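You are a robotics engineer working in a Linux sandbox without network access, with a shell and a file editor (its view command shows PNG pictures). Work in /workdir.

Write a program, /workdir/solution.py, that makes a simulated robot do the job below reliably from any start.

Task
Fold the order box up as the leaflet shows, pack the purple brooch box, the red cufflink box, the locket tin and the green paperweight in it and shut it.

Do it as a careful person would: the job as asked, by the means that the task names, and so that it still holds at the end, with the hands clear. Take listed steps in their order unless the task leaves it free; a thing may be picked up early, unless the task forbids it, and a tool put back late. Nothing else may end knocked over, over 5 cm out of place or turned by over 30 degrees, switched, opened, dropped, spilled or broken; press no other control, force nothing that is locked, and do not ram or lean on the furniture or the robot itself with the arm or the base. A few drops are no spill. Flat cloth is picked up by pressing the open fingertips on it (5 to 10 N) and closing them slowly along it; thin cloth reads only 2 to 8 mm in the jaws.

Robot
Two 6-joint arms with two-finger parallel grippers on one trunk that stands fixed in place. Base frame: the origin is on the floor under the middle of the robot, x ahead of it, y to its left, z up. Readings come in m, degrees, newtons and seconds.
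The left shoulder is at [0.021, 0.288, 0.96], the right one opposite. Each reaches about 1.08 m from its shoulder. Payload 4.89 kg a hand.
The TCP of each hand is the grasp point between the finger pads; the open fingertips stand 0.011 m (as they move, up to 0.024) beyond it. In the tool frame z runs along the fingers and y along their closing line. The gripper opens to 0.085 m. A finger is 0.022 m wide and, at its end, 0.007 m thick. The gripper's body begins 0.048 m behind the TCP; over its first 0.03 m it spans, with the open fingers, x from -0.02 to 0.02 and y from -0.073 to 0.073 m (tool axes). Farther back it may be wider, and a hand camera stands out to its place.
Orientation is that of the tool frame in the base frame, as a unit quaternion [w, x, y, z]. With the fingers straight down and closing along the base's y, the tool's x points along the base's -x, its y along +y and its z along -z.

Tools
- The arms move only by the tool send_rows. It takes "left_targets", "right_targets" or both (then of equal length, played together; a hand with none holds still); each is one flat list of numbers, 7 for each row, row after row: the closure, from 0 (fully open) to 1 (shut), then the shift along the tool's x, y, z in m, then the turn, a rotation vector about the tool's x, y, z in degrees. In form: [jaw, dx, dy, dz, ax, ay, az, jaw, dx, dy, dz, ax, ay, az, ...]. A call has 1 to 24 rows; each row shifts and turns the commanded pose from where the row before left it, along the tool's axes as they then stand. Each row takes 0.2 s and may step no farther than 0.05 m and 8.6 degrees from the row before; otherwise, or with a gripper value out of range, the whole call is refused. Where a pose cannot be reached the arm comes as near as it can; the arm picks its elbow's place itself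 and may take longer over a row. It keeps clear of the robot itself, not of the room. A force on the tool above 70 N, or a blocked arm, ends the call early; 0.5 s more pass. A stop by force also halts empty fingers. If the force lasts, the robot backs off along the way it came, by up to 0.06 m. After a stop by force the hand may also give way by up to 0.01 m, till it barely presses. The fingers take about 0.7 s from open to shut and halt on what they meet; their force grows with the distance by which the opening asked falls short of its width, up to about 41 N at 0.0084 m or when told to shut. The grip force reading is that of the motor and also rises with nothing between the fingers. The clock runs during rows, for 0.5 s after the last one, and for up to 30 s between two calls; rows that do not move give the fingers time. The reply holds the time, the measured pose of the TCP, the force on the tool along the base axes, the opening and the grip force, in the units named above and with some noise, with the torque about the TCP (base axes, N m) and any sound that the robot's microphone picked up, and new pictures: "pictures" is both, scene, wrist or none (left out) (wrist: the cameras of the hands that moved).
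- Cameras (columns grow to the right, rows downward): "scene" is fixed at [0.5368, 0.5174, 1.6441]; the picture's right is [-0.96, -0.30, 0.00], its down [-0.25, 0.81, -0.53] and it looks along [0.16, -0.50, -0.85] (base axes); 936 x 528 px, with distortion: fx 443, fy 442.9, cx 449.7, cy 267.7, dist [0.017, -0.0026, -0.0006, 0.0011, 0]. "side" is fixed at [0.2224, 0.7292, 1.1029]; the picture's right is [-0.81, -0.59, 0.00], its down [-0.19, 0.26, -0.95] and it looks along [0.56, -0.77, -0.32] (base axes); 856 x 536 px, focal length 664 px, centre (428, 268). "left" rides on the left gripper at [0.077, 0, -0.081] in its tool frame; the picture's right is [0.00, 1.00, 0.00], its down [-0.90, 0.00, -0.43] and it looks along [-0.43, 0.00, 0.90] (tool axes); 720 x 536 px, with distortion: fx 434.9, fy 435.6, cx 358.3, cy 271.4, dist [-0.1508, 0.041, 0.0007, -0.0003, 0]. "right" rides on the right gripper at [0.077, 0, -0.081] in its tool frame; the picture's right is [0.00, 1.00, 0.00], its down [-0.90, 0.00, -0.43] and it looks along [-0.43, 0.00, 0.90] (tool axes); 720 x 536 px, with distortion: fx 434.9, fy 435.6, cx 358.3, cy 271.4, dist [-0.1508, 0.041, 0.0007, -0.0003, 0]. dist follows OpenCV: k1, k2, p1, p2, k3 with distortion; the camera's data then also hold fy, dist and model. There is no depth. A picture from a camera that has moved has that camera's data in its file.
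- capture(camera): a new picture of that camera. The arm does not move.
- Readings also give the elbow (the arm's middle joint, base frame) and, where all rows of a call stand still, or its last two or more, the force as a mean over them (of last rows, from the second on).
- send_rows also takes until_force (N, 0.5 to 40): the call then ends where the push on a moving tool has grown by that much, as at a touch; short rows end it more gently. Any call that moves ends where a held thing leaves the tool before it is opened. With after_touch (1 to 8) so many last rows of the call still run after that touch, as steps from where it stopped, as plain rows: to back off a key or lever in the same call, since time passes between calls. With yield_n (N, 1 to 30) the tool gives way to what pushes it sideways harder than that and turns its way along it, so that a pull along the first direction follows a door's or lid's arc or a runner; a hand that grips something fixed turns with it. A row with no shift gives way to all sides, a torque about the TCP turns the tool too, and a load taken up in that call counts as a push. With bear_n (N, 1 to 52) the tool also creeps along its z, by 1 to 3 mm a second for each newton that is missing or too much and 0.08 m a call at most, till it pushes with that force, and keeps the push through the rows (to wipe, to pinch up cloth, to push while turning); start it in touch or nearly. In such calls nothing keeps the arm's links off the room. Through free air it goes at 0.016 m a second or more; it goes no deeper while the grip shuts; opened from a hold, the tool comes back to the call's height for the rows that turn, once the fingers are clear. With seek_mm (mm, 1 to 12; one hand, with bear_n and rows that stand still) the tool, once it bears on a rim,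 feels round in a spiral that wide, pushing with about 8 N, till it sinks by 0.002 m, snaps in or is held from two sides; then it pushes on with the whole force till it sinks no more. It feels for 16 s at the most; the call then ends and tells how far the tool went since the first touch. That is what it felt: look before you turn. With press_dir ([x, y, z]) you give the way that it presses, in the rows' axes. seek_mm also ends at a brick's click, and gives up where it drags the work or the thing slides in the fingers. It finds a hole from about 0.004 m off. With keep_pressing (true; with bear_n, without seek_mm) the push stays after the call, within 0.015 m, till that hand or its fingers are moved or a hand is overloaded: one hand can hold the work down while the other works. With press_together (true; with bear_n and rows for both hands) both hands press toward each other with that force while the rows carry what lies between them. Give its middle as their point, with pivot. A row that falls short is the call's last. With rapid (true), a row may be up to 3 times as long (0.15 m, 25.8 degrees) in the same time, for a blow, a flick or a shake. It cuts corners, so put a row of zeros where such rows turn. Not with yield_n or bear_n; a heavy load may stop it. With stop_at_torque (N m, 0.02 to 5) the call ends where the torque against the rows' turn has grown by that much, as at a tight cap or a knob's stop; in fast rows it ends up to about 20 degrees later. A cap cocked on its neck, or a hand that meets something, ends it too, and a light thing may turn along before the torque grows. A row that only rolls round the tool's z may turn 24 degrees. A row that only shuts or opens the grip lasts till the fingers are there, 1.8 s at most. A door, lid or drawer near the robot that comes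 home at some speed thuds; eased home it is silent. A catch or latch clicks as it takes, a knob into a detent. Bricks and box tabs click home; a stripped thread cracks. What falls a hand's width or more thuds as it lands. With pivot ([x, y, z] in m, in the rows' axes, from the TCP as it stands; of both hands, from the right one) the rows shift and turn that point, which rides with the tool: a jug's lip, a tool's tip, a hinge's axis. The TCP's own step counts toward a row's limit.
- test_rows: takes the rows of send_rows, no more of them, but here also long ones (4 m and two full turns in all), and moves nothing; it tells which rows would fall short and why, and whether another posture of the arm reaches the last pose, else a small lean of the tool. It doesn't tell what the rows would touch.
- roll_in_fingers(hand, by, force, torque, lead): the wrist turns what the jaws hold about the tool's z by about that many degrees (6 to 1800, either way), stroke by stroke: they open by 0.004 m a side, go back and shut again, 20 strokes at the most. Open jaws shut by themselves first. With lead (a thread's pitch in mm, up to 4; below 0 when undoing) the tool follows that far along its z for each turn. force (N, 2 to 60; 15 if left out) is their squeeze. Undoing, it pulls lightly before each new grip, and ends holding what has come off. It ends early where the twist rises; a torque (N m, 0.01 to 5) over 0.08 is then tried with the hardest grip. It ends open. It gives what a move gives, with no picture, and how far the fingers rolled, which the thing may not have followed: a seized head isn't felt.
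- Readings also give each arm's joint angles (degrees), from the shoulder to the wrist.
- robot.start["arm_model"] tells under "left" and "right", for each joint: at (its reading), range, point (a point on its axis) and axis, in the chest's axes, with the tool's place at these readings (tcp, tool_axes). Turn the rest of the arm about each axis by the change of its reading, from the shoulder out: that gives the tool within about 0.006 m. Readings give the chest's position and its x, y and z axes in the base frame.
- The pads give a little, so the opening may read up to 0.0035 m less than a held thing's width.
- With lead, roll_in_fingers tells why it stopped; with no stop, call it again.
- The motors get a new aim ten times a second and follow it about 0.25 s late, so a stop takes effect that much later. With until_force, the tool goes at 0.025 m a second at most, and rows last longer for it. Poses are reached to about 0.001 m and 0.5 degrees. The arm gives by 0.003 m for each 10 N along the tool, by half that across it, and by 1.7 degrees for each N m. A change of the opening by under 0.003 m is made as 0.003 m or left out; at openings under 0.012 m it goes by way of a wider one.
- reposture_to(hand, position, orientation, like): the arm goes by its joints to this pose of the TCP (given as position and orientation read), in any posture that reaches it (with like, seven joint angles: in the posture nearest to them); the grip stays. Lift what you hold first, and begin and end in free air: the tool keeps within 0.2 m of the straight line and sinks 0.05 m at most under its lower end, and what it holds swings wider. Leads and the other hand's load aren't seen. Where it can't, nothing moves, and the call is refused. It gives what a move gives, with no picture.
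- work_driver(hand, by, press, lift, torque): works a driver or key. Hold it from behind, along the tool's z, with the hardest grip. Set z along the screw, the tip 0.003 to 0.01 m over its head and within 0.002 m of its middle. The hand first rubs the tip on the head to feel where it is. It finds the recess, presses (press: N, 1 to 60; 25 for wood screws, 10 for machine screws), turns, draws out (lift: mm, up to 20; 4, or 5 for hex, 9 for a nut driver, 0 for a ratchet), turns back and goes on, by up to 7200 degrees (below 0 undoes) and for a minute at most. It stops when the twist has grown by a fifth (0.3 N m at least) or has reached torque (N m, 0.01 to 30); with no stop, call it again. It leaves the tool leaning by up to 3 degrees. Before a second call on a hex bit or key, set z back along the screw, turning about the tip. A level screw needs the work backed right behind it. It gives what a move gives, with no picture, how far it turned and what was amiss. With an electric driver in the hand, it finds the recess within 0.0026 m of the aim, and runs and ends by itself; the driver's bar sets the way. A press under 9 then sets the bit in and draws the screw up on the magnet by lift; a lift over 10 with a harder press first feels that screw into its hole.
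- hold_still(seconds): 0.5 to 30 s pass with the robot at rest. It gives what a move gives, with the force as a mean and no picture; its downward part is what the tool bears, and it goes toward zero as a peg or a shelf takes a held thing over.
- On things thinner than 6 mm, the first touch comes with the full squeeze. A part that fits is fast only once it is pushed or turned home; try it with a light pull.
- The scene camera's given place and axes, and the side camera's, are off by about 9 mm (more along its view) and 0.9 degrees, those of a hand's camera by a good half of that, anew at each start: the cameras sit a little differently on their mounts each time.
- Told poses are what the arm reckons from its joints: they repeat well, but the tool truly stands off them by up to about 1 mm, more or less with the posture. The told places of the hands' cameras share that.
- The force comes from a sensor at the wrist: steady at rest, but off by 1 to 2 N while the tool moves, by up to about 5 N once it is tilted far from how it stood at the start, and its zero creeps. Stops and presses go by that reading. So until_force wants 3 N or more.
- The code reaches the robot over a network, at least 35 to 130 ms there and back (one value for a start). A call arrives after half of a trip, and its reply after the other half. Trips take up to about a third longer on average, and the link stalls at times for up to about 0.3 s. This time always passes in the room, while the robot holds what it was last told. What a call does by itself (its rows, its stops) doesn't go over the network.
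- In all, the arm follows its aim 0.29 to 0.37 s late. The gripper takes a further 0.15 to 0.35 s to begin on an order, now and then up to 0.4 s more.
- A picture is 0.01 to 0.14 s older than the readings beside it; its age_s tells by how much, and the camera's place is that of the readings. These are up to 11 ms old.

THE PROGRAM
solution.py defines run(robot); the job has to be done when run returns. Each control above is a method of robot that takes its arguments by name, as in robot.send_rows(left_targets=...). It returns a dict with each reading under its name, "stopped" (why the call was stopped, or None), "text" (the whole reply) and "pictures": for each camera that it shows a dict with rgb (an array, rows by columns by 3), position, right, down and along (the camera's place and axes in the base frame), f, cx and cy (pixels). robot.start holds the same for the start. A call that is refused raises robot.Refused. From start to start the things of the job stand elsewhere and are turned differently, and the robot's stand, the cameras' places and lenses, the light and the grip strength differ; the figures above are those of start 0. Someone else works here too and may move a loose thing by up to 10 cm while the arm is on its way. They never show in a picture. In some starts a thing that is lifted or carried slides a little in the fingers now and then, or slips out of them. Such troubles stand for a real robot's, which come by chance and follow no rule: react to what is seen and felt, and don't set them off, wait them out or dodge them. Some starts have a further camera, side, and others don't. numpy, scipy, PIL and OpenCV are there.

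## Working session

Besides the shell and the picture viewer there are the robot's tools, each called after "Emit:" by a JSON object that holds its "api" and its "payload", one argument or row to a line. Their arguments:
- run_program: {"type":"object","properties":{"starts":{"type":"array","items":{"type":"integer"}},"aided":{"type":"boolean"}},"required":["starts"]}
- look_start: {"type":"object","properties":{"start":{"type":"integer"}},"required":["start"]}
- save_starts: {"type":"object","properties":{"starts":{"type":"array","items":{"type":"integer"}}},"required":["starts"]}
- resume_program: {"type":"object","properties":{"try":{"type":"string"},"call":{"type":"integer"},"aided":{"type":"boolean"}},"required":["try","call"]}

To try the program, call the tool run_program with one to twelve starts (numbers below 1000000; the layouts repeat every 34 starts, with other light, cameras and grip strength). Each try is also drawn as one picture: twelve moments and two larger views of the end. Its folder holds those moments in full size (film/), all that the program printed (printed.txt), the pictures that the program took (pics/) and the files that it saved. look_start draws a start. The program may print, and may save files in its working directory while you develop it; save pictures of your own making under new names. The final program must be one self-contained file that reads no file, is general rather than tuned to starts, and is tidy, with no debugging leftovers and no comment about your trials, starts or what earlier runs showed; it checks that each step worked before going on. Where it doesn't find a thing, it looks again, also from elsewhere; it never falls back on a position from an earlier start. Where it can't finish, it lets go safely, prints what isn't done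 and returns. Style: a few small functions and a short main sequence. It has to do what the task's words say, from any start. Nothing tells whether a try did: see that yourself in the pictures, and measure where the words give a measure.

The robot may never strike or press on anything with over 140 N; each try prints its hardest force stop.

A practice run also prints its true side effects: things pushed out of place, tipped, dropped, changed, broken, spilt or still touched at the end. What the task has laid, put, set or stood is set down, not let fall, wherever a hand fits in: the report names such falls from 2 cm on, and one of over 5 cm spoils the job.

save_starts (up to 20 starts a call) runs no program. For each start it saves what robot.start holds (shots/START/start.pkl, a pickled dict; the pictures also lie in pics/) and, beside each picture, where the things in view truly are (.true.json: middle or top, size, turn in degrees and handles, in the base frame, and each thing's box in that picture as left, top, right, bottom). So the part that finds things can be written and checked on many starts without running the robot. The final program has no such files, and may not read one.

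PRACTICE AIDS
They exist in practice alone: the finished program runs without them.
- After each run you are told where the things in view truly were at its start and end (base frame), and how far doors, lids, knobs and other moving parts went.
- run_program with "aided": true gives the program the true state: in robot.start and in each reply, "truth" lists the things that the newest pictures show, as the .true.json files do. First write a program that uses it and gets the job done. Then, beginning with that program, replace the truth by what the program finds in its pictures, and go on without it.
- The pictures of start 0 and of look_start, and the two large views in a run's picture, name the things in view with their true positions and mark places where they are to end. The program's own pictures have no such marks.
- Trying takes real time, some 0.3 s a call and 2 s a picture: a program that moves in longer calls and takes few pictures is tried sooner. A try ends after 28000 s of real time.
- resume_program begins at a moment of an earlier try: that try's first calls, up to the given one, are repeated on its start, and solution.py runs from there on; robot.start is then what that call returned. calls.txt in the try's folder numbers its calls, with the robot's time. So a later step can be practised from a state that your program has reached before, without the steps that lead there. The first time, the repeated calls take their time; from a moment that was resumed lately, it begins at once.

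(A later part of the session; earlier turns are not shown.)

View /tmp/m0.png

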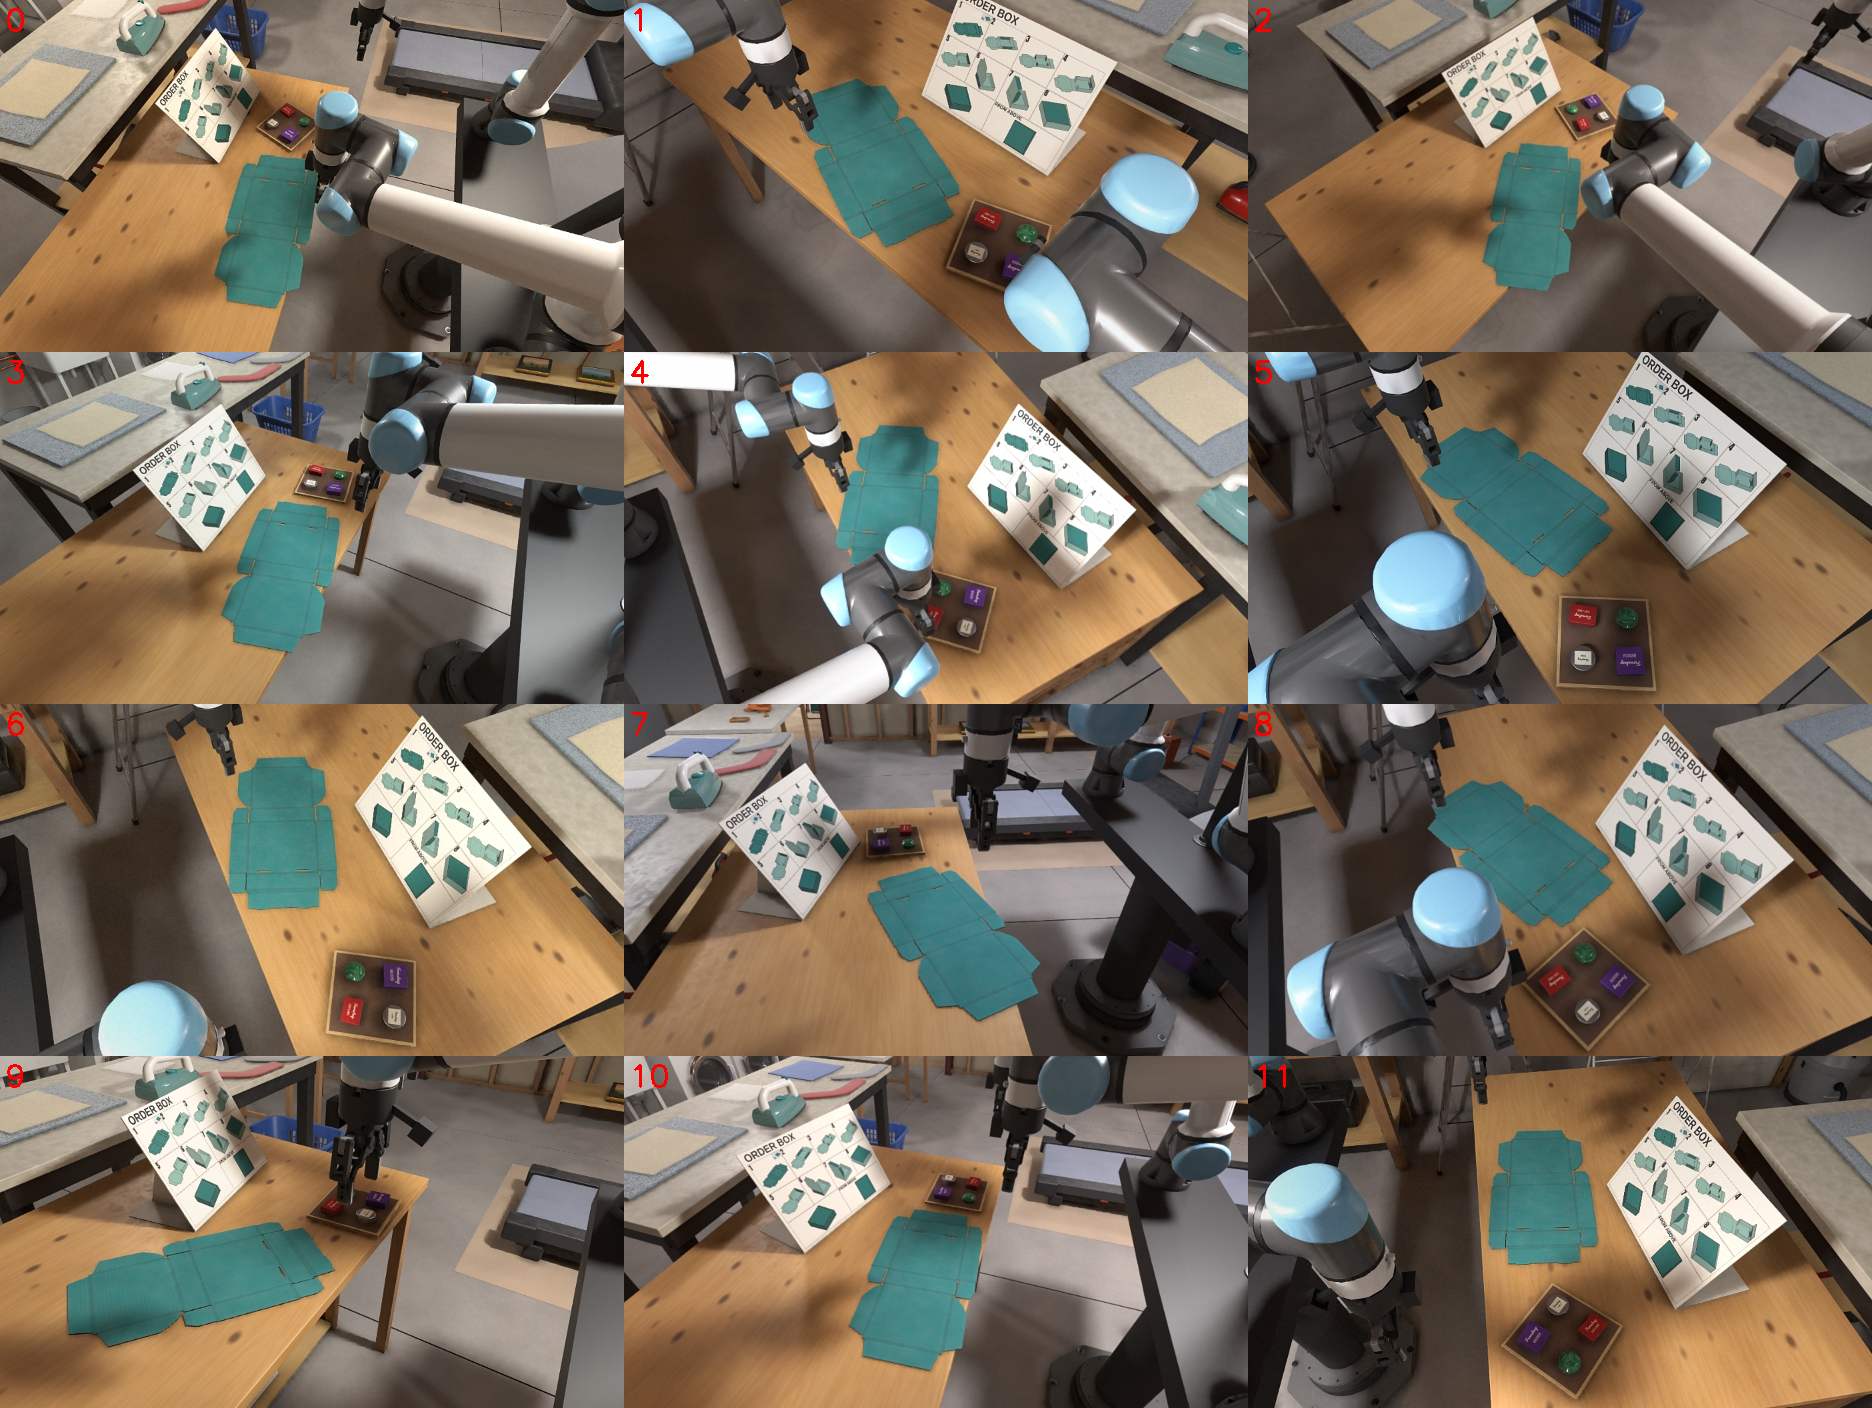

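View /tmp/m1.png

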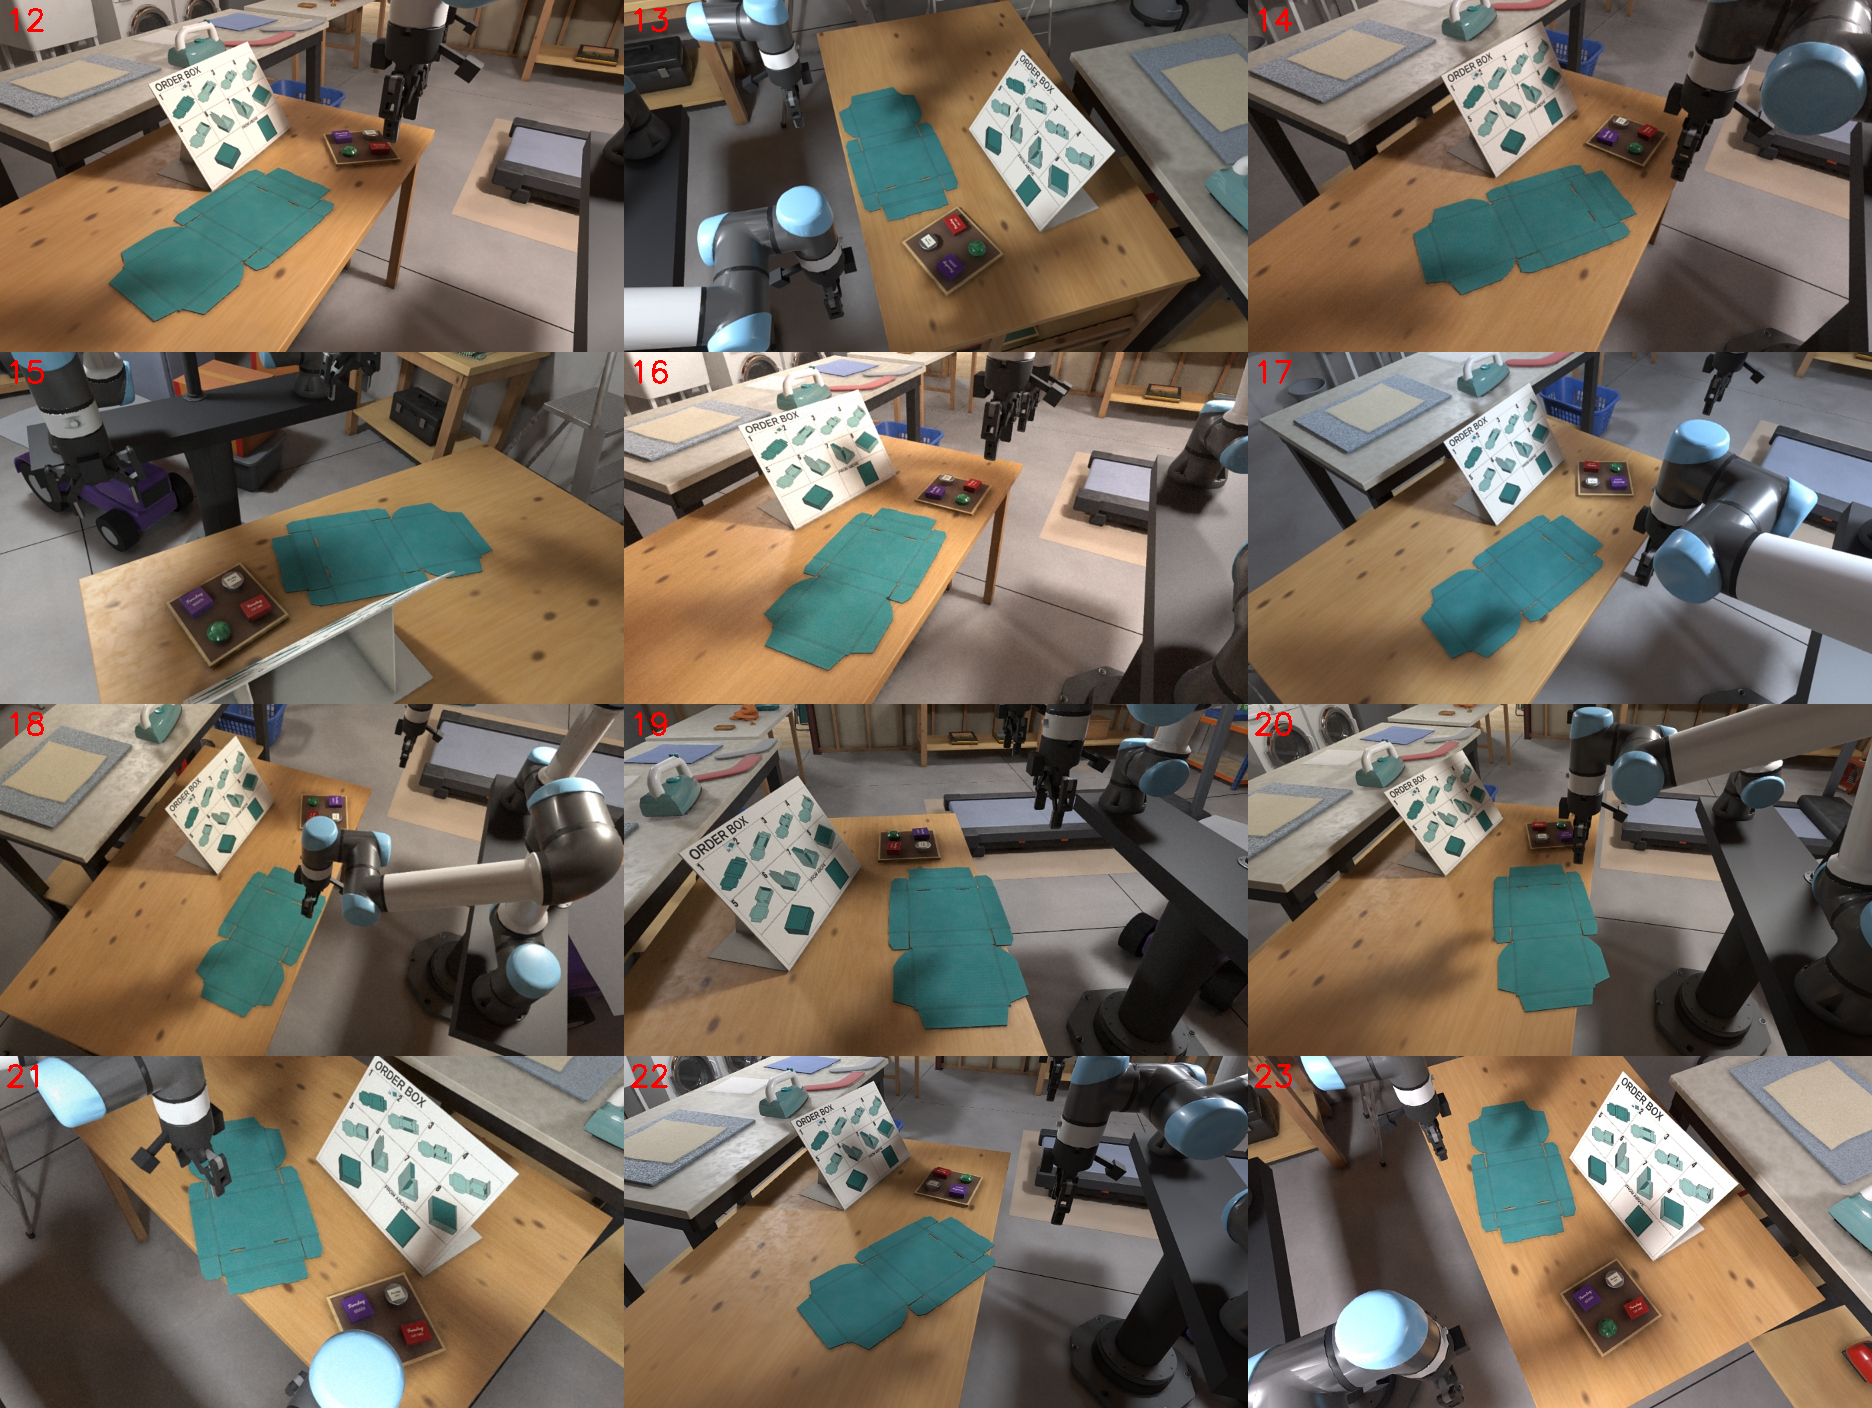

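```bash
cd /workdir; python3 - <<'E'
import json,pickle,numpy as np
for s in range(34):
    d=pickle.load(open(f'shots/{s}/start.pkl','rb'))
    print(s,[(c,np.round(p['position'],2).tolist(),p['rgb'].shape[:2],p['f']) for c,p in d['pictures'].items() if c in('scene','side')], d['pictures']['left']['f'],d['pictures']['right']['f'],d['pictures']['left']['rgb'].shape)
E
```

```text
0 [('scene', [0.54, 0.52, 1.64], (528, 936), 443.0), ('side', [0.22, 0.73, 1.1], (536, 856), 663.5)] 434.9 434.9 (536, 720, 3)
1 [('scene', [0.34, -0.31, 1.6], (528, 936), 632.1), ('side', [0.6, 0.89, 1.27], (536, 856), 572.4)] 434.9 434.9 (536, 720, 3)
2 [('scene', [0.35, 0.59, 1.74], (528, 936), 514.1), ('side', [-0.3, 0.91, 1.32], (536, 856), 736.3)] 434.9 434.9 (536, 720, 3)
3 [('scene', [0.45, 0.74, 1.49], (528, 936), 470.9), ('side', [-0.2, 0.88, 1.1], (536, 856), 736.3)] 434.9 434.9 (536, 720, 3)
4 [('scene', [0.47, -0.56, 1.93], (528, 936), 716.5), ('side', [0.25, -0.62, 1.06], (536, 856), 736.3)] 434.9 434.9 (536, 720, 3)
5 [('scene', [0.5, -0.39, 1.6], (528, 936), 652.4), ('side', [0.29, 0.83, 1.16], (536, 856), 638.6)] 434.9 434.9 (536, 720, 3)
6 [('scene', [0.58, -0.36, 1.69], (528, 936), 632.5), ('side', [0.45, -0.99, 1.41], (536, 856), 736.3)] 434.9 434.9 (536, 720, 3)
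7 [('scene', [0.83, 0.97, 1.39], (528, 936), 567.0), ('side', [0.44, -0.71, 1.09], (536, 856), 736.3)] 434.9 434.9 (536, 720, 3)
8 [('scene', [0.57, -0.41, 1.59], (528, 936), 638.5), ('side', [0.04, 1.18, 1.19], (536, 856), 736.3)] 434.9 434.9 (536, 720, 3)
9 [('scene', [0.27, 0.8, 1.38], (528, 936), 688.0), ('side', [0.69, -0.81, 1.1], (536, 856), 652.7)] 434.9 434.9 (536, 720, 3)
10 [('scene', [0.53, 0.77, 1.42], (528, 936), 500.5), ('side', [0.18, -0.55, 1.22], (536, 856), 736.3)] 434.9 434.9 (536, 720, 3)
11 [('scene', [0.66, -0.7, 1.55], (528, 936), 594.3), ('side', [0.34, 0.76, 1.2], (536, 856), 668.8)] 434.9 434.9 (536, 720, 3)
12 [('scene', [0.33, 0.84, 1.36], (528, 936), 618.0), ('side', [0.48, -0.75, 1.1], (536, 856), 736.3)] 434.9 434.9 (536, 720, 3)
13 [('scene', [0.62, -0.75, 1.86], (528, 936), 716.5), ('side', [0.11, 0.67, 1.15], (536, 856), 722.7)] 434.9 434.9 (536, 720, 3)
14 [('scene', [0.51, 0.8, 1.48], (528, 936), 577.8), ('side', [0.08, 1.16, 1.16], (536, 856), 736.3)] 434.9 434.9 (536, 720, 3)
15 [('scene', [1.35, -0.34, 1.46], (528, 936), 602.9), ('side', [0.27, -0.68, 1.1], (536, 856), 736.3)] 434.9 434.9 (536, 720, 3)
16 [('scene', [0.33, 0.88, 1.36], (528, 936), 551.5), ('side', [0.37, -0.55, 1.07], (536, 856), 736.3)] 434.9 434.9 (536, 720, 3)
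17 [('scene', [0.45, 0.65, 1.56], (528, 936), 525.1), ('side', [0.13, -1.0, 1.23], (536, 856), 736.3)] 434.9 434.9 (536, 720, 3)
18 [('scene', [0.46, 1.0, 1.95], (528, 936), 615.8), ('side', [0.42, -0.62, 1.17], (536, 856), 736.3)] 434.9 434.9 (536, 720, 3)
19 [('scene', [0.86, 0.78, 1.34], (528, 936), 558.3), ('side', [0.59, 1.52, 1.51], (536, 856), 736.3)] 434.9 434.9 (536, 720, 3)
20 [('scene', [0.57, 0.9, 1.41], (528, 936), 495.9), ('side', [0.35, -0.7, 1.16], (536, 856), 736.3)] 434.9 434.9 (536, 720, 3)
21 [('scene', [0.42, -0.23, 1.64], (528, 936), 672.9), ('side', [0.21, -0.51, 1.07], (536, 856), 736.3)] 434.9 434.9 (536, 720, 3)
22 [('scene', [0.61, 1.04, 1.42], (528, 936), 547.4), ('side', [0.25, -0.47, 1.13], (536, 856), 736.3)] 434.9 434.9 (536, 720, 3)
23 [('scene', [0.64, -0.43, 1.67], (528, 936), 538.9), ('side', [0.35, -0.7, 1.12], (536, 856), 736.3)] 434.9 434.9 (536, 720, 3)
24 [('scene', [0.56, 0.63, 1.55], (528, 936), 452.6), ('side', [0.49, 1.51, 1.58], (536, 856), 736.3)] 434.9 434.9 (536, 720, 3)
25 [('scene', [0.68, -0.75, 1.37], (528, 936), 690.4), ('side', [-0.04, 0.91, 1.33], (536, 856), 736.3)] 434.9 434.9 (536, 720, 3)
26 [('scene', [0.04, 1.25, 1.81], (528, 936), 716.5), ('side', [0.35, 1.18, 1.26], (536, 856), 736.3)] 434.9 434.9 (536, 720, 3)
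27 [('scene', [0.4, 0.72, 1.42], (528, 936), 575.5), ('side', [0.43, -0.7, 1.16], (536, 856), 736.3)] 434.9 434.9 (536, 720, 3)
28 [('scene', [0.55, -0.54, 1.6], (528, 936), 700.7), ('side', [0.36, -0.8, 1.09], (536, 856), 736.3)] 434.9 434.9 (536, 720, 3)
29 [('scene', [0.26, 0.73, 1.35], (528, 936), 595.1), ('side', [-0.0, -0.78, 1.33], (536, 856), 736.3)] 434.9 434.9 (536, 720, 3)
30 [('scene', [0.6, -0.56, 1.47], (528, 936), 681.0), ('side', [0.35, 0.92, 1.06], (536, 856), 736.3)] 434.9 434.9 (536, 720, 3)
31 [('scene', [0.33, -0.4, 1.62], (528, 936), 716.5), ('side', [-0.07, -0.86, 1.23], (536, 856), 736.3)] 434.9 434.9 (536, 720, 3)
32 [('scene', [0.62, -0.55, 1.61], (528, 936), 682.8), ('side', [0.49, 0.89, 1.18], (536, 856), 679.5)] 434.9 434.9 (536, 720, 3)
33 [('scene', [0.4, 1.22, 1.54], (528, 936), 716.5), ('side', [-0.16, -0.69, 1.22], (536, 856), 736.3)] 434.9 434.9 (536, 720, 3)
```

```bash
mkdir -p /workdir/dev; cd /workdir/dev; cat > base0.py <<'E'
import numpy as np, cv2
from scipy.spatial.transform import Rotation as Rot, Slerp

def quat_R(q): return Rot.from_quat([q[1],q[2],q[3],q[0]]).as_matrix()
def R_quat(R):
    q=Rot.from_matrix(R).as_quat(); return [q[3],q[0],q[1],q[2]]
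def unit(v):
    v=np.asarray(v,float); return v/np.linalg.norm(v)
def rot(axis,deg): return Rot.from_rotvec(unit(axis)*np.radians(deg)).as_matrix()
def frame(z,y):
    z=unit(z); y=np.asarray(y,float); y=unit(y-z*(y@z)); return np.column_stack([np.cross(y,z),y,z])
DOWN=frame([0,0,-1],[0,1,0])
def ray(pic,uv):
    K=np.array([[pic['f'],0,pic['cx']],[0,pic.get('fy',pic['f']),pic['cy']],[0,0,1.]])
    d=np.array(pic.get('dist',np.zeros(5)),float)
    n=cv2.undistortPointsIter(np.asarray(uv,float).reshape(-1,1,2),K,d,None,None,(3,30,1e-9)).reshape(-1,2)
    return n[:,:1]*np.array(pic['right'])+n[:,1:]*np.array(pic['down'])+np.array(pic['along'])
def on_plane(pic,uv,z):
    r=ray(pic,uv); p=np.array(pic['position']); return p+r*((z-p[2])/r[:,2:3])
def project(pic,P):
    P=np.asarray(P,float).reshape(-1,3)-np.array(pic['position'])
    x=P@np.array(pic['right']);y=P@np.array(pic['down']);z=P@np.array(pic['along'])
    x=x/z;y=y/z
    k1,k2,p1,p2,k3=pic.get('dist',np.zeros(5)); r2=x*x+y*y; g=1+k1*r2+k2*r2*r2+k3*r2**3
    xd=x*g+2*p1*x*y+p2*(r2+2*x*x); yd=y*g+p1*(r2+2*y*y)+2*p2*x*y
    return np.column_stack([pic['f']*xd+pic['cx'],pic.get('fy',pic['f'])*yd+pic['cy']])
E
python3 - <<'E'
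import pickle,sys
sys.path.insert(0,'/workdir/dev')
from base0 import *
d=pickle.load(open('/workdir/shots/0/start.pkl','rb'))
print(on_plane(d['pictures']['scene'],[[332,238],[390,135]],0.742))
print(on_plane(d['pictures']['side'],[[293,262],[437,213]],0.742))
E
```

```text
[[ 1.00952598 -0.0147575   0.742     ]
 [ 1.00604166 -0.40513198  0.742     ]]
[[ 1.04876409 -0.01358016  0.742     ]
 [ 1.04631754 -0.44096559  0.742     ]]
```

```bash
cd /workdir/dev; cat > mv0.py <<'E'
class Bot:
    def __init__(s,robot):
        s.r=robot; s.last=robot.start
        s.cmd={h:(np.array(s.last[h+'_position']),quat_R(s.last[h+'_orientation'])) for h in('left','right')}
        s.jaw={'left':0.,'right':0.}
    def pose(s,h): return np.array(s.last[h+'_position']),quat_R(s.last[h+'_orientation'])
    def go(s,h,p,R=None,jaw=None,step=0.04,**kw):
        p0,R0=s.pose(h); R=R0 if R is None else R; p=np.array(p,float)
        if jaw is not None: s.jaw[h]=jaw
        rv=Rot.from_matrix(R0.T@R).as_rotvec()
        n=int(max(1,np.ceil(np.linalg.norm(p-p0)/step),np.ceil(np.degrees(np.linalg.norm(rv))/8)))
        rows=[];Rc=R0
        for i in range(n):
            rows.append([s.jaw[h],*(Rc.T@(p-p0)/n),*np.degrees(rv/n)]); Rc=Rc@Rot.from_rotvec(rv/n).as_matrix()
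        kw.setdefault('pictures','none')
        for i in range(0,n,24):
            s.last=s.r.send_rows(**{h+'_targets':[float(x) for r in rows[i:i+24] for x in r]},**kw)
        print(h,'err',np.round(s.pose(h)[0]-p,4),s.last['stopped'],s.last[h+'_joint angles'])
        return s.last
E
cat > ex1.py <<'E'
def cam_pose(eye,target,right):
    a=unit(np.array(target)-eye); r=np.array(right,float); r=unit(r-a*(r@a)); d=np.cross(a,r)
    C=np.column_stack([r,d,a]); T=np.column_stack([[0,1,0],unit([-0.9029,0,-0.43]),unit([-0.43,0,0.9029])])
    R=C@T.T
    return np.array(eye)-R@np.array([0.077,0,-0.081]),R
def run(robot):
    b=Bot(robot)
    print(robot.start.get('truth'))
    print([a for a in dir(robot) if not a.startswith('_')])
    for y in(-0.33,-0.22,-0.11):
        for tz,tx in((1.0,1.15),(0.9,1.1)):
            t=np.array([tx,y,tz]); eye=t+0.26*unit([-0.87,0,0.4])
            p,R=cam_pose(eye,t,[0,1,0])
            b.go('right',p,R)
            r=robot.capture(camera='right')
    print(r['text'])
    b.go('right',[0.6,-0.4,1.05],DOWN)
    for y in (0.0,0.17,0.34):
        p,R=cam_pose(np.array([0.80,y,1.08]),[0.80,y,0.74],[0,1,0])
        b.go('left',p,R); robot.capture(camera='left')
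    robot.capture(camera='scene')
    b.go('left',[0.6,0.35,0.85],DOWN)
    for j in (0,0.25,0.5,0.75,1):
        r=b.go('left',[0.6,0.35,0.85],DOWN,jaw=j); r=robot.hold_still(seconds=1.0); print(r['text']); robot.capture(camera='side');robot.capture(camera='left')
E
cat base0.py mv0.py ex1.py > ../solution.py
```

```text
(no output)
```

Emit:
{"api": "run_program", "payload": {
  "starts": [0],
  "aided": true
}}

```text
start 0: the program ran to its end; ended at 41 s after 41 calls; force stops 0; side effects: none; picture: runs/003_start0/film.png
truly, at the start (base frame, m): order box middle [0.765, 0.091, 0.741], turned 8.0 degrees; purple brooch box middle [0.797, -0.194, 0.762], turned -19.0 degrees; order box inside top [0.765, 0.092, 0.743], turned 8.0 degrees; red cufflink box middle [0.844, -0.312, 0.762], turned -29.0 degrees; locket tin middle [0.88, -0.229, 0.761], turned -23.0 degrees; green paperweight middle [0.762, -0.276, 0.762], turned -23.0 degrees; order box left back ear middle [0.631, 0.183, 0.741], turned to 0.0 degrees (shut 90.0, open 0.0); order box left side middle [0.647, 0.074, 0.741], turned to 0.0 degrees (shut 90.0, open 0.0); order box left lid wing middle [0.625, 0.293, 0.741], turned to 0.0 degrees (shut 90.0, open 0.0); order box back wall middle [0.749, 0.201, 0.741], turned to -0.0 degrees (shut 90.0, open 0.0); order box left front ear middle [0.663, -0.038, 0.741], turned to -0.0 degrees (shut 90.0, open 0.0); order box lid middle [0.734, 0.306, 0.741], turned to 0.0 degrees (shut 90.0, open 0.0); order box front wall middle [0.781, -0.019, 0.741], turned to -0.0 degrees (shut 90.0, open 0.0); order box wall top middle [0.785, -0.047, 0.741], turned to -0.0 degrees (shut 90.0, open 0.0); order box inner wall middle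 [0.789, -0.074, 0.741], turned to -0.0 degrees (shut 90.0, open 0.0); order box right back ear middle [0.867, 0.217, 0.741], turned to 0.0 degrees (shut 90.0, open 0.0)
truly, at the end (base frame, m): order box middle [0.765, 0.091, 0.741], turned 8.0 degrees; purple brooch box middle [0.797, -0.194, 0.762], turned -19.0 degrees; order box inside top [0.765, 0.092, 0.743], turned 8.0 degrees; red cufflink box middle [0.844, -0.312, 0.762], turned -29.0 degrees; locket tin middle [0.88, -0.229, 0.761], turned -23.0 degrees; green paperweight middle [0.762, -0.276, 0.762], turned -23.0 degrees; order box left lid wing middle [0.625, 0.293, 0.741], turned to 0.0 degrees (shut 90.0, open 0.0); order box lid flap middle [0.719, 0.406, 0.741], turned to 0.0 degrees (shut 90.0, open 0.0); order box lid middle [0.734, 0.306, 0.741], turned to 0.0 degrees (shut 90.0, open 0.0); order box left back ear middle [0.631, 0.183, 0.741], turned to 0.0 degrees (shut 90.0, open 0.0); order box back wall middle [0.749, 0.201, 0.741], turned to -0.0 degrees (shut 90.0, open 0.0); order box right lid wing middle [0.841, 0.325, 0.741], turned to 0.0 degrees (shut 90.0, open 0.0); order box left side middle [0.647, 0.074, 0.741], turned to 0.0 degrees (shut 90.0, open 0.0); order box right back ear middle [0.867, 0.217, 0.741], turned to 0.0 degrees (shut 90.0, open 0.0); order box right side middle [0.883, 0.108, 0.741], turned to 0.0 degrees (shut 90.0, open 0.0); brown project board middle [0.821, -0.253, 0.746], turned -23.0 degrees
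truly, parts that move: order box left back ear turns from 90 (shut) to 0 (open) degrees: 0 at the start, 0 to 0 on the way, 0 at the end; order box left side turns from 90 (shut) to 0 (open) degrees: 0 at the start, 0 to 0 on the way, 0 at the end; order box left lid wing turns from 90 (shut) to 0 (open) degrees: 0 at the start, 0 to 0 on the way, 0 at the end; order box back wall turns from 90 (shut) to 0 (open) degrees: -0 at the start, -0 to -0 on the way, -0 at the end; order box left front ear turns from 90 (shut) to 0 (open) degrees: -0 at the start, -0 to -0 on the way, -0 at the end; order box lid turns from 90 (shut) to 0 (open) degrees: 0 at the start, 0 to 0 on the way, 0 at the end; order box front wall turns from 90 (shut) to 0 (open) degrees: -0 at the start, -0 to -0 on the way, -0 at the end; order box wall top turns from 90 (shut) to 0 (open) degrees: -0 at the start, -0 to -0 on the way, -0 at the end
4.1
left_position: [0.5994, 0.3498, 0.8498]
left_orientation: [-0.003, 0.0, 1.0, 0.0]
left_force: [0.4, -0.1, 0.0]
left_mean force: [0.35, -0.17, 0.05]
left_ft_torque: [0.01, 0.05, 0.0]
left_finger_gap: 0.0424
left_grip_force: 0.0
left_joint angles: [-6.8, 19.7, 0.0, 113.4, 132.6, 90.1, -6.9]
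left_elbow: [0.2031, 0.4301, 1.3601]
right_position: [0.5994, -0.3998, 1.0491]
right_orientation: [0.003, 0.002, 1.0, 0.001]
right_force: [-0.2, 0.9, -0.1]
right_mean force: [-0.41, 0.91, -0.26]
right_ft_torque: [-0.11, -0.03, 0.01]
right_finger_gap: 0.0852
right_grip_force: 0.1
right_joint angles: [-12.3, 5.5, 0.0, 98.1, 103.9, 89.9, -12.1]
right_elbow: [0.1009, -0.422, 1.3832]
chest position: [0.0002, 0.0, 0.9601]
chest axes: [[1.0, 0.0, 0.0], [0.0, 1.0, 0.0], [0.0, 0.0, 1.0]]
left err [0.0002 0.0001 0.0007] None [-6.8, 19.5, 0.0, 113.6, 133.2, 90.2, -6.8]
clock: 37.5
left_position: [0.6002, 0.3501, 0.8507]
left_orientation: [0.0, 0.0, 1.0, 0.002]
left_force: [0.2, -0.1, 0.0]
left_mean force: [0.17, -0.12, 0.07]
left_ft_torque: [0.02, 0.03, -0.01]
left_finger_gap: 0.0212
left_grip_force: 0.1
left_joint angles: [-6.8, 19.5, 0.0, 113.6, 133.2, 90.2, -6.8]
left_elbow: [0.2022, 0.43, 1.361]
right_position: [0.5993, -0.3998, 1.0491]
right_orientation: [0.003, 0.002, 1.0, 0.001]
right_force: [-0.6, 0.9, -0.4]
right_mean force: [-0.4, 0.92, -0.28]
right_ft_torque: [-0.11, -0.09, 0.0]
right_finger_gap: 0.0852
right_grip_force: 0.0
right_joint angles: [-12.3, 5.5, 0.0, 98.1, 103.9, 89.9, -12.1]
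right_elbow: [0.1009, -0.422, 1.3832]
chest position: [0.0002, 0.0, 0.9601]
chest axes: [[1.0, 0.0, 0.0], [0.0, 1.0, 0.0], [0.0, 0.0, 1.0]]
left err [ 0.0004  0.0001 -0.0001] None [-6.8, 19.6, 0.0, 113.7, 133.3, 90.2, -6.8]
clock: 40.9
left_position: [0.6004, 0.3501, 0.8499]
left_orientation: [0.0, 0.0, 1.0, 0.002]
left_force: [0.3, 0.0, 0.3]
left_mean force: [0.18, -0.07, 0.25]
left_ft_torque: [-0.02, 0.04, 0.0]
left_finger_gap: 0.0
left_grip_force: 29.9
left_joint angles: [-6.8, 19.6, 0.0, 113.7, 133.3, 90.2, -6.8]
left_elbow: [0.203, 0.43, 1.36]
right_position: [0.5993, -0.3998, 1.0491]
right_orientation: [0.003, 0.002, 1.0, 0.001]
right_force: [-0.3, 0.8, -0.3]
right_mean force: [-0.37, 0.88, -0.3]
right_ft_torque: [-0.1, -0.05, 0.0]
right_finger_gap: 0.0852
right_grip_force: 0.0
right_joint angles: [-12.3, 5.5, 0.0, 98.1, 103.9, 89.9, -12.1]
right_elbow: [0.1009, -0.422, 1.3832]
chest position: [0.0002, 0.0, 0.9601]
chest axes: [[1.0, 0.0, 0.0], [0.0, 1.0, 0.0], [0.0, 0.0, 1.0]]
```

```bash
cd /workdir/runs/003_start0; ls . pics film; head -c 3000 printed.txt; cat calls.txt | head -20
```

```text
.:
calls.txt
film
film.png
pics
printed.txt
solution.py

film:
00_0s.png
01_6s.png
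02_6s.png
03_11s.png
04_19s.png
05_22s.png
06_22s.png
07_27s.png
08_32s.png
09_38s.png
10_38s.png
11_41s.png

pics:
000_left.json
000_left.png
000_right.json
000_right.png
000_scene.json
000_scene.png
000_side.json
000_side.png
002_right.json
002_right.png
005_right.json
005_right.png
007_right.json
007_right.png
009_right.json
009_right.png
012_right.json
012_right.png
014_right.json
014_right.png
018_left.json
018_left.png
020_left.json
020_left.png
022_left.json
022_left.png
023_scene.json
023_scene.png
028_side.json
028_side.png
029_left.json
029_left.png
032_side.json
032_side.png
033_left.json
033_left.png
037_side.json
037_side.png
038_left.json
038_left.png
041_side.json
041_side.png
043_left.json
043_left.png
046_side.json
046_side.png
047_left.json
047_left.png
[{'name': 'order box', 'centre': [0.765, 0.091, 0.741], 'size': [0.189, 0.173, 0.003], 'yaw': 8.0, 'tilt': 0, 'foot_top_z': [0.74, 0.743]}, {'name': 'purple brooch box', 'centre': [0.797, -0.194, 0.762], 'size': [0.052, 0.052, 0.02], 'yaw': -19.0, 'tilt': 0, 'foot_top_z': [0.752, 0.772]}, {'name': 'order box inside', 'top': [0.765, 0.092, 0.743], 'size': [0.162, 0.136], 'yaw': 8.0}, {'name': 'red cufflink box', 'centre': [0.844, -0.312, 0.762], 'size': [0.054, 0.04, 0.02], 'yaw': -29.0, 'tilt': 0, 'foot_top_z': [0.752, 0.772]}, {'name': 'locket tin', 'centre': [0.88, -0.229, 0.761], 'size': [0.049, 0.049, 0.019], 'yaw': -23.0, 'tilt': 0, 'foot_top_z': [0.752, 0.771]}, {'name': 'green paperweight', 'centre': [0.762, -0.276, 0.762], 'size': [0.046, 0.046, 0.021], 'yaw': -23.0, 'tilt': 0, 'foot_top_z': [0.752, 0.773]}, {'name': 'order box left back ear', 'centre': [0.631, 0.183, 0.741], 'handles': [[0.638, 0.205, 0.741]], 'moves': 'turns', 'axis': [0.99, 0.14, 0.0], 'pivot': [0.634, 0.156, 0.741], 'now': 0.0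, 'shut_open': [90.0, 0.0]}, {'name': 'order box left side', 'centre': [0.647, 0.074, 0.741], 'moves': 'turns', 'axis': [-0.14, 0.99, 0.0], 'pivot': [0.671, 0.077, 0.741], 'now': 0.0, 'shut_open': [90.0, 0.0]}, {'name': 'order box left lid wing', 'centre': [0.625, 0.293, 0.741], 'handles': [[0.61, 0.302, 0.741]], 'moves': 'turns', 'axis': [-0.14, 0.99, 0.0], 'pivot': [0.645, 0.293, 0.741], 'now': 0.0, 'shut_open': [90.0, 0.0]}, {'name': 'order box back wall', 'centre': [0.749, 0.201, 0.741], 'moves': 'turns', 'axis': [0.99, 0.14, 0.0], 'pivot': [0.753, 0.177, 0.741], 'now': -0.0, 'shut_open': [90.0, 0.0]}, {'name': 'order box left front ear', 'centre': [0.663, -0.038, 0.741], 'handles': [[0.676, -0.059, 0.741]], 'moves': 'turns', 'axis': [-0.99, -0.14, 0.0], 'pivot': [0.658, -0.009, 0.741], 'now': -0.0, 'shut_open': [90.0, 0.0]}, {'name': 'order box lid', 'centre': [0.734, 0.306, 0.741], 'moves': 'turns', 'axis': [0.99, 0.14, 0.0], 'pivot': [0.745, 0.225, 0.741], 'now': 0.0, 'shut_open': [90.0, 0.0]}, {'name': 'order box front wall', 'centre': [0.781, -0.019, 0.741], 'moves': 'turns', 'axis': [-0.99, -0.14, 0.0], 'pivot': [0.777, 0.005, 0.741], 'now': -0.0, 'shut_open': [90.0, 0.0]}, {'name': 'order box wall top', 'centre': [0.785, -0.047, 0.741], 'moves': 'turns', 'axis': [-0.99, -0.14, 0.0], 'pivot': [0.784, -0.043, 0.741], 'now': -0.0, 'shut_open': [90.0, 0.0]}, {'name': 'order box inner wall', 'centre': [0.789, -0.074, 0.741], 'handles': [[0.791, -0.09, 0.741]], 'moves': 'turns', 'axis': [-0.99, -0.14, 0.0], 'pivot': [0.785, -0.05, 0.741], 'now': -0.0, 'shut_open': [90.0, 0.0]}, {'name': 'order box right back ear', 'centre': [0.867, 0.217, 0.741], 'handles': [[0.86, 0.238, 0.741]], 'moves': 'turns', 'axis': [0.99, 0.14, 0.0], 'pivot': [0.872, 0.19, 0.741], 'now': 0.0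, 'shut_open': [90.0, 0.0]}]
['Refused', 'start']
right err [-0.0001 -0.0002  0.0007] None [-3.1, 52.0, 0.0, 38.4, 130.1, 88.1, -2.2]
right err [ 0.001   0.     -0.0014] None [-3.1 4.0 s send_rows
2 4.0 s capture
3 6.4 s send_rows
4 6.5 s capture
5 8.0 s send_rows
6 8.2 s capture
7 9.6 s send_rows
8 9.7 s capture
9 11.5 s send_rows
10 11.6 s capture
11 13.0 s send_rows
12 13.1 s capture
13 16.4 s send_rows
14 18.6 s send_rows
15 18.7 s capture
16 19.7 s send_rows
17 19.8 s capture
18 21.9 s send_rows
19 22.0 s capture
20 22.1 s capture
```

View /workdir/runs/003_start0/film.png

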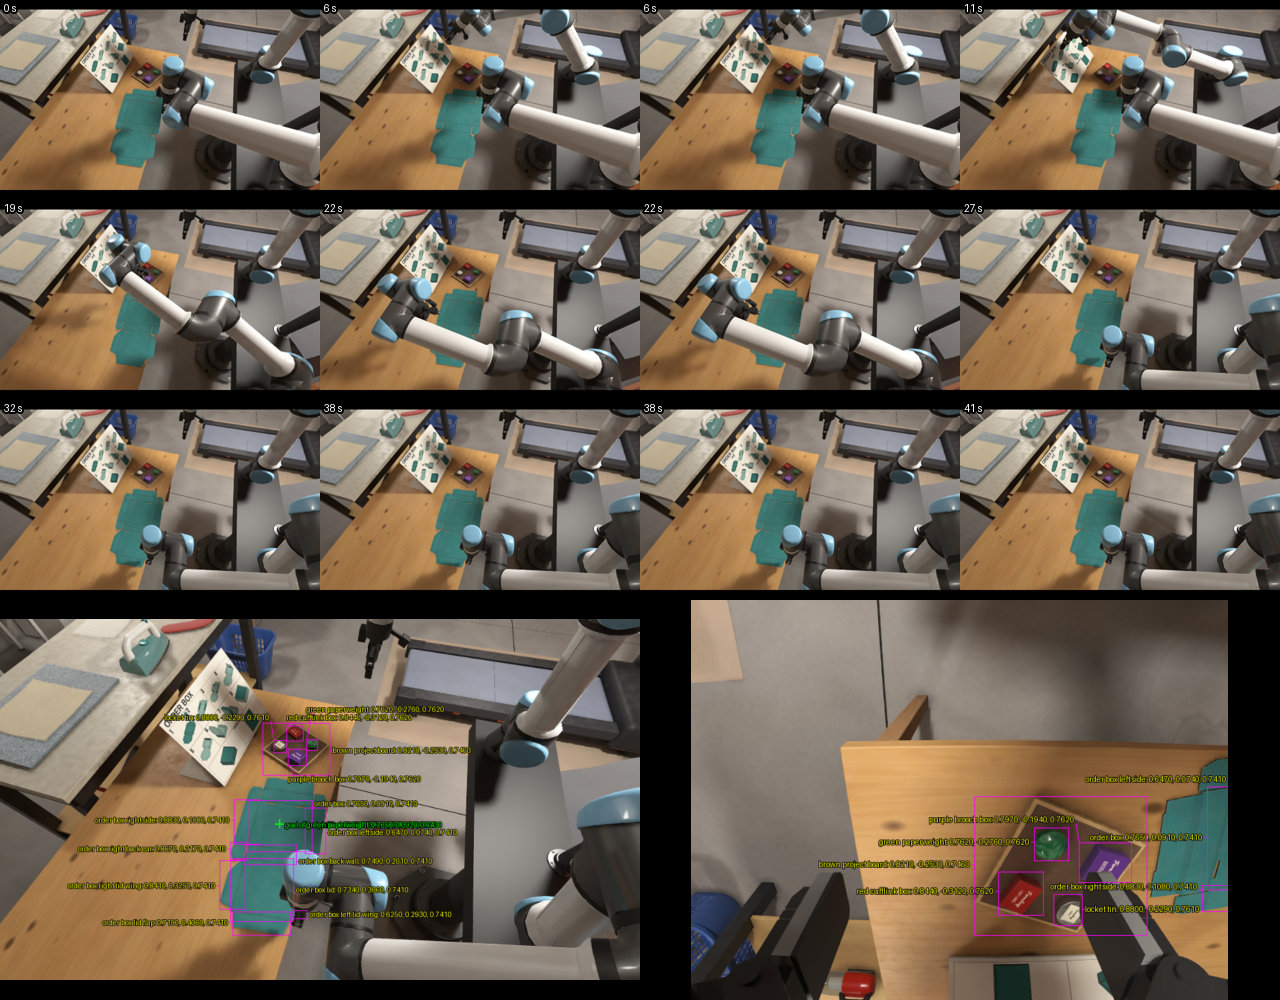

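```bash
cd /workdir/runs/003_start0/pics; python3 - <<'E'
import cv2,numpy as np
f=lambda n:cv2.rotate(cv2.imread(n+'.png'),cv2.ROTATE_180)
cv2.imwrite('/tmp/a.png',np.vstack([np.hstack([f('012_right'),f('007_right'),f('002_right')]),np.hstack([f('014_right'),f('009_right'),f('005_right')])]))
E
```

```text
(no output)
```

View /tmp/a.png

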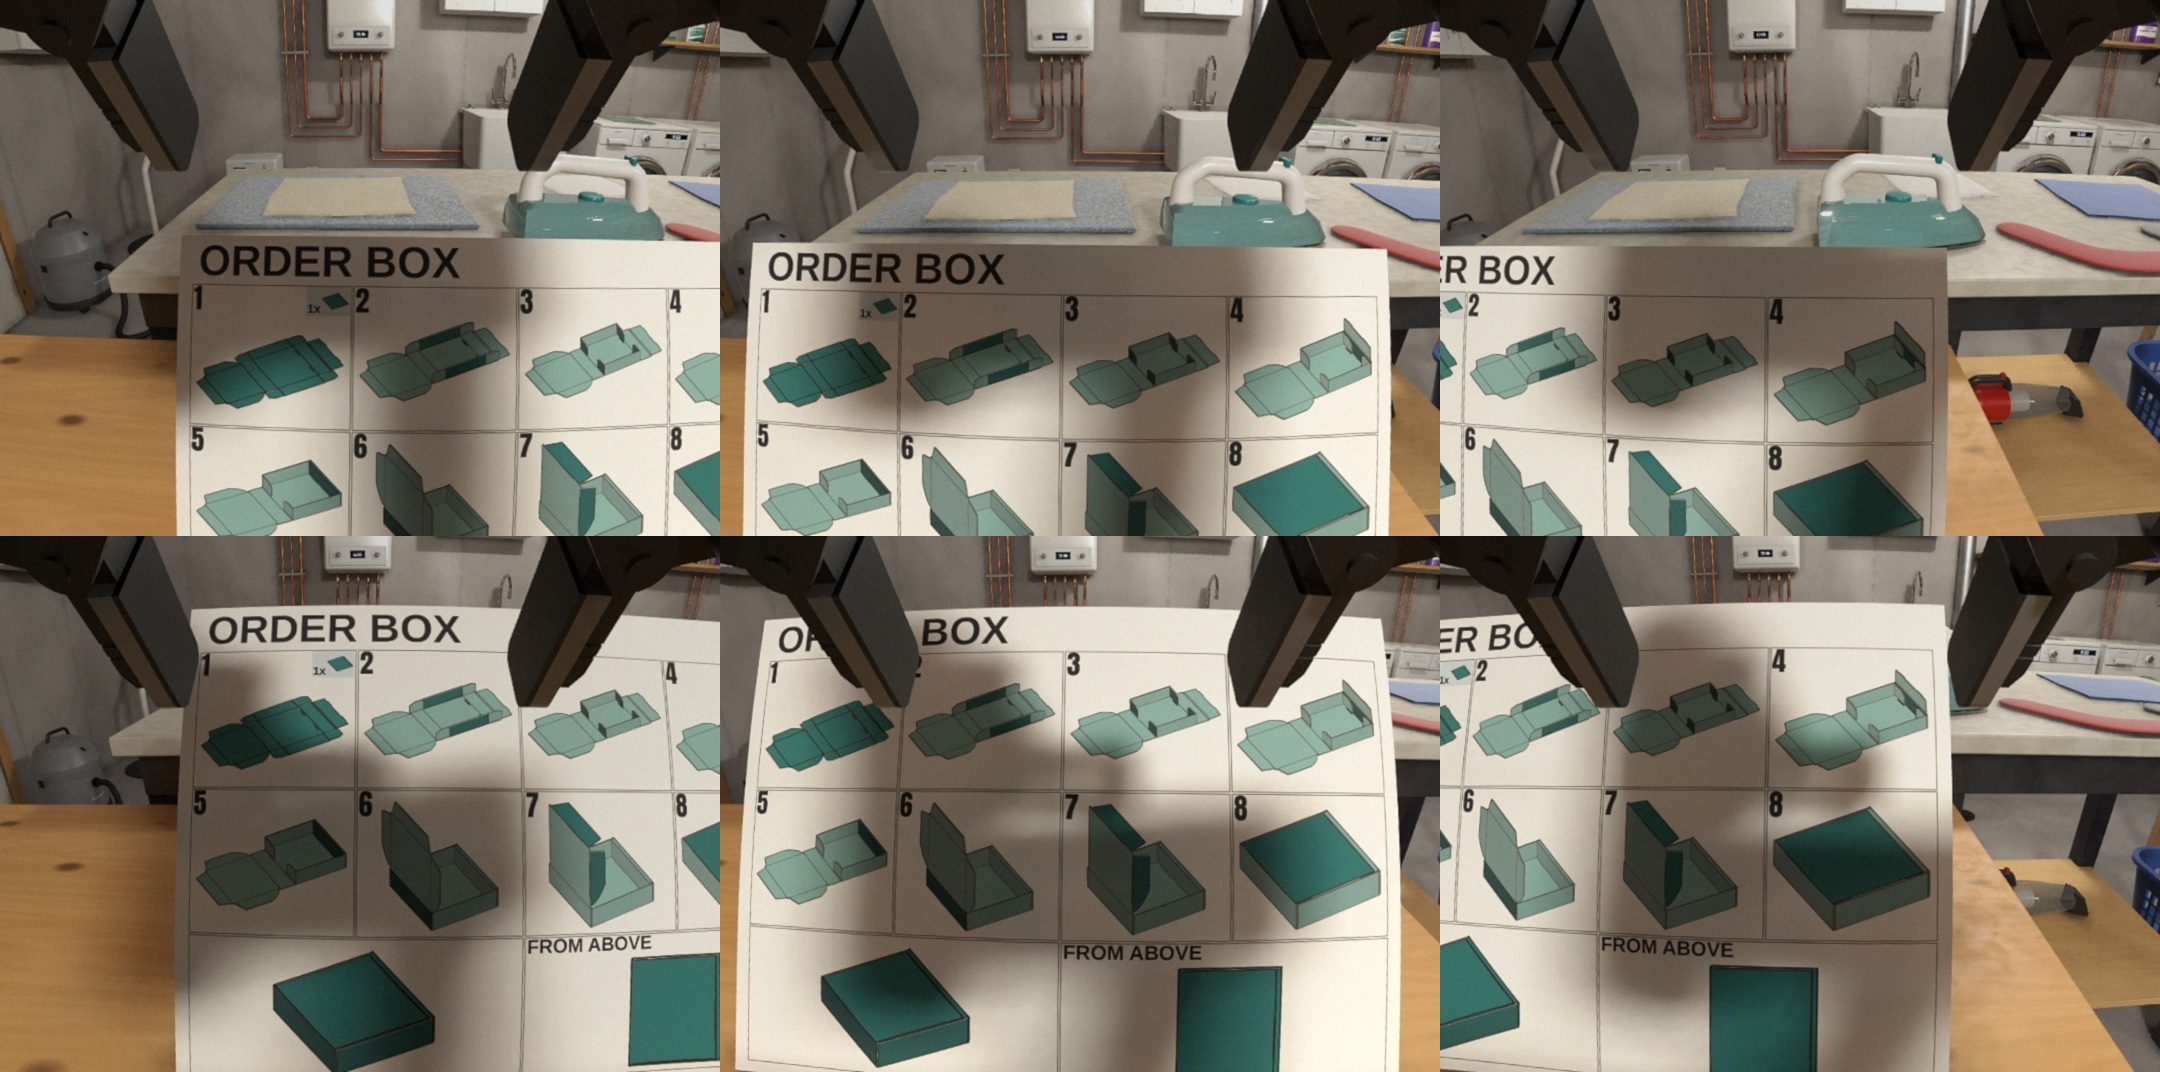

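```bash
cd /workdir/runs/003_start0/pics; python3 - <<'E'
import cv2,numpy as np
f=lambda n:cv2.rotate(cv2.imread(n+'.png'),cv2.ROTATE_180)
a=f('009_right')[110:400,30:680]; a=cv2.resize(a,None,fx=3,fy=3,interpolation=cv2.INTER_CUBIC); a=(255*(a/255.)**0.6).astype(np.uint8)
cv2.imwrite('/tmp/a.png',a)
g=lambda n:cv2.imread(n+'.png')
cv2.imwrite('/tmp/b.png',np.hstack([g('018_left'),g('020_left'),g('022_left')]))
E
```

```text
(no output)
```

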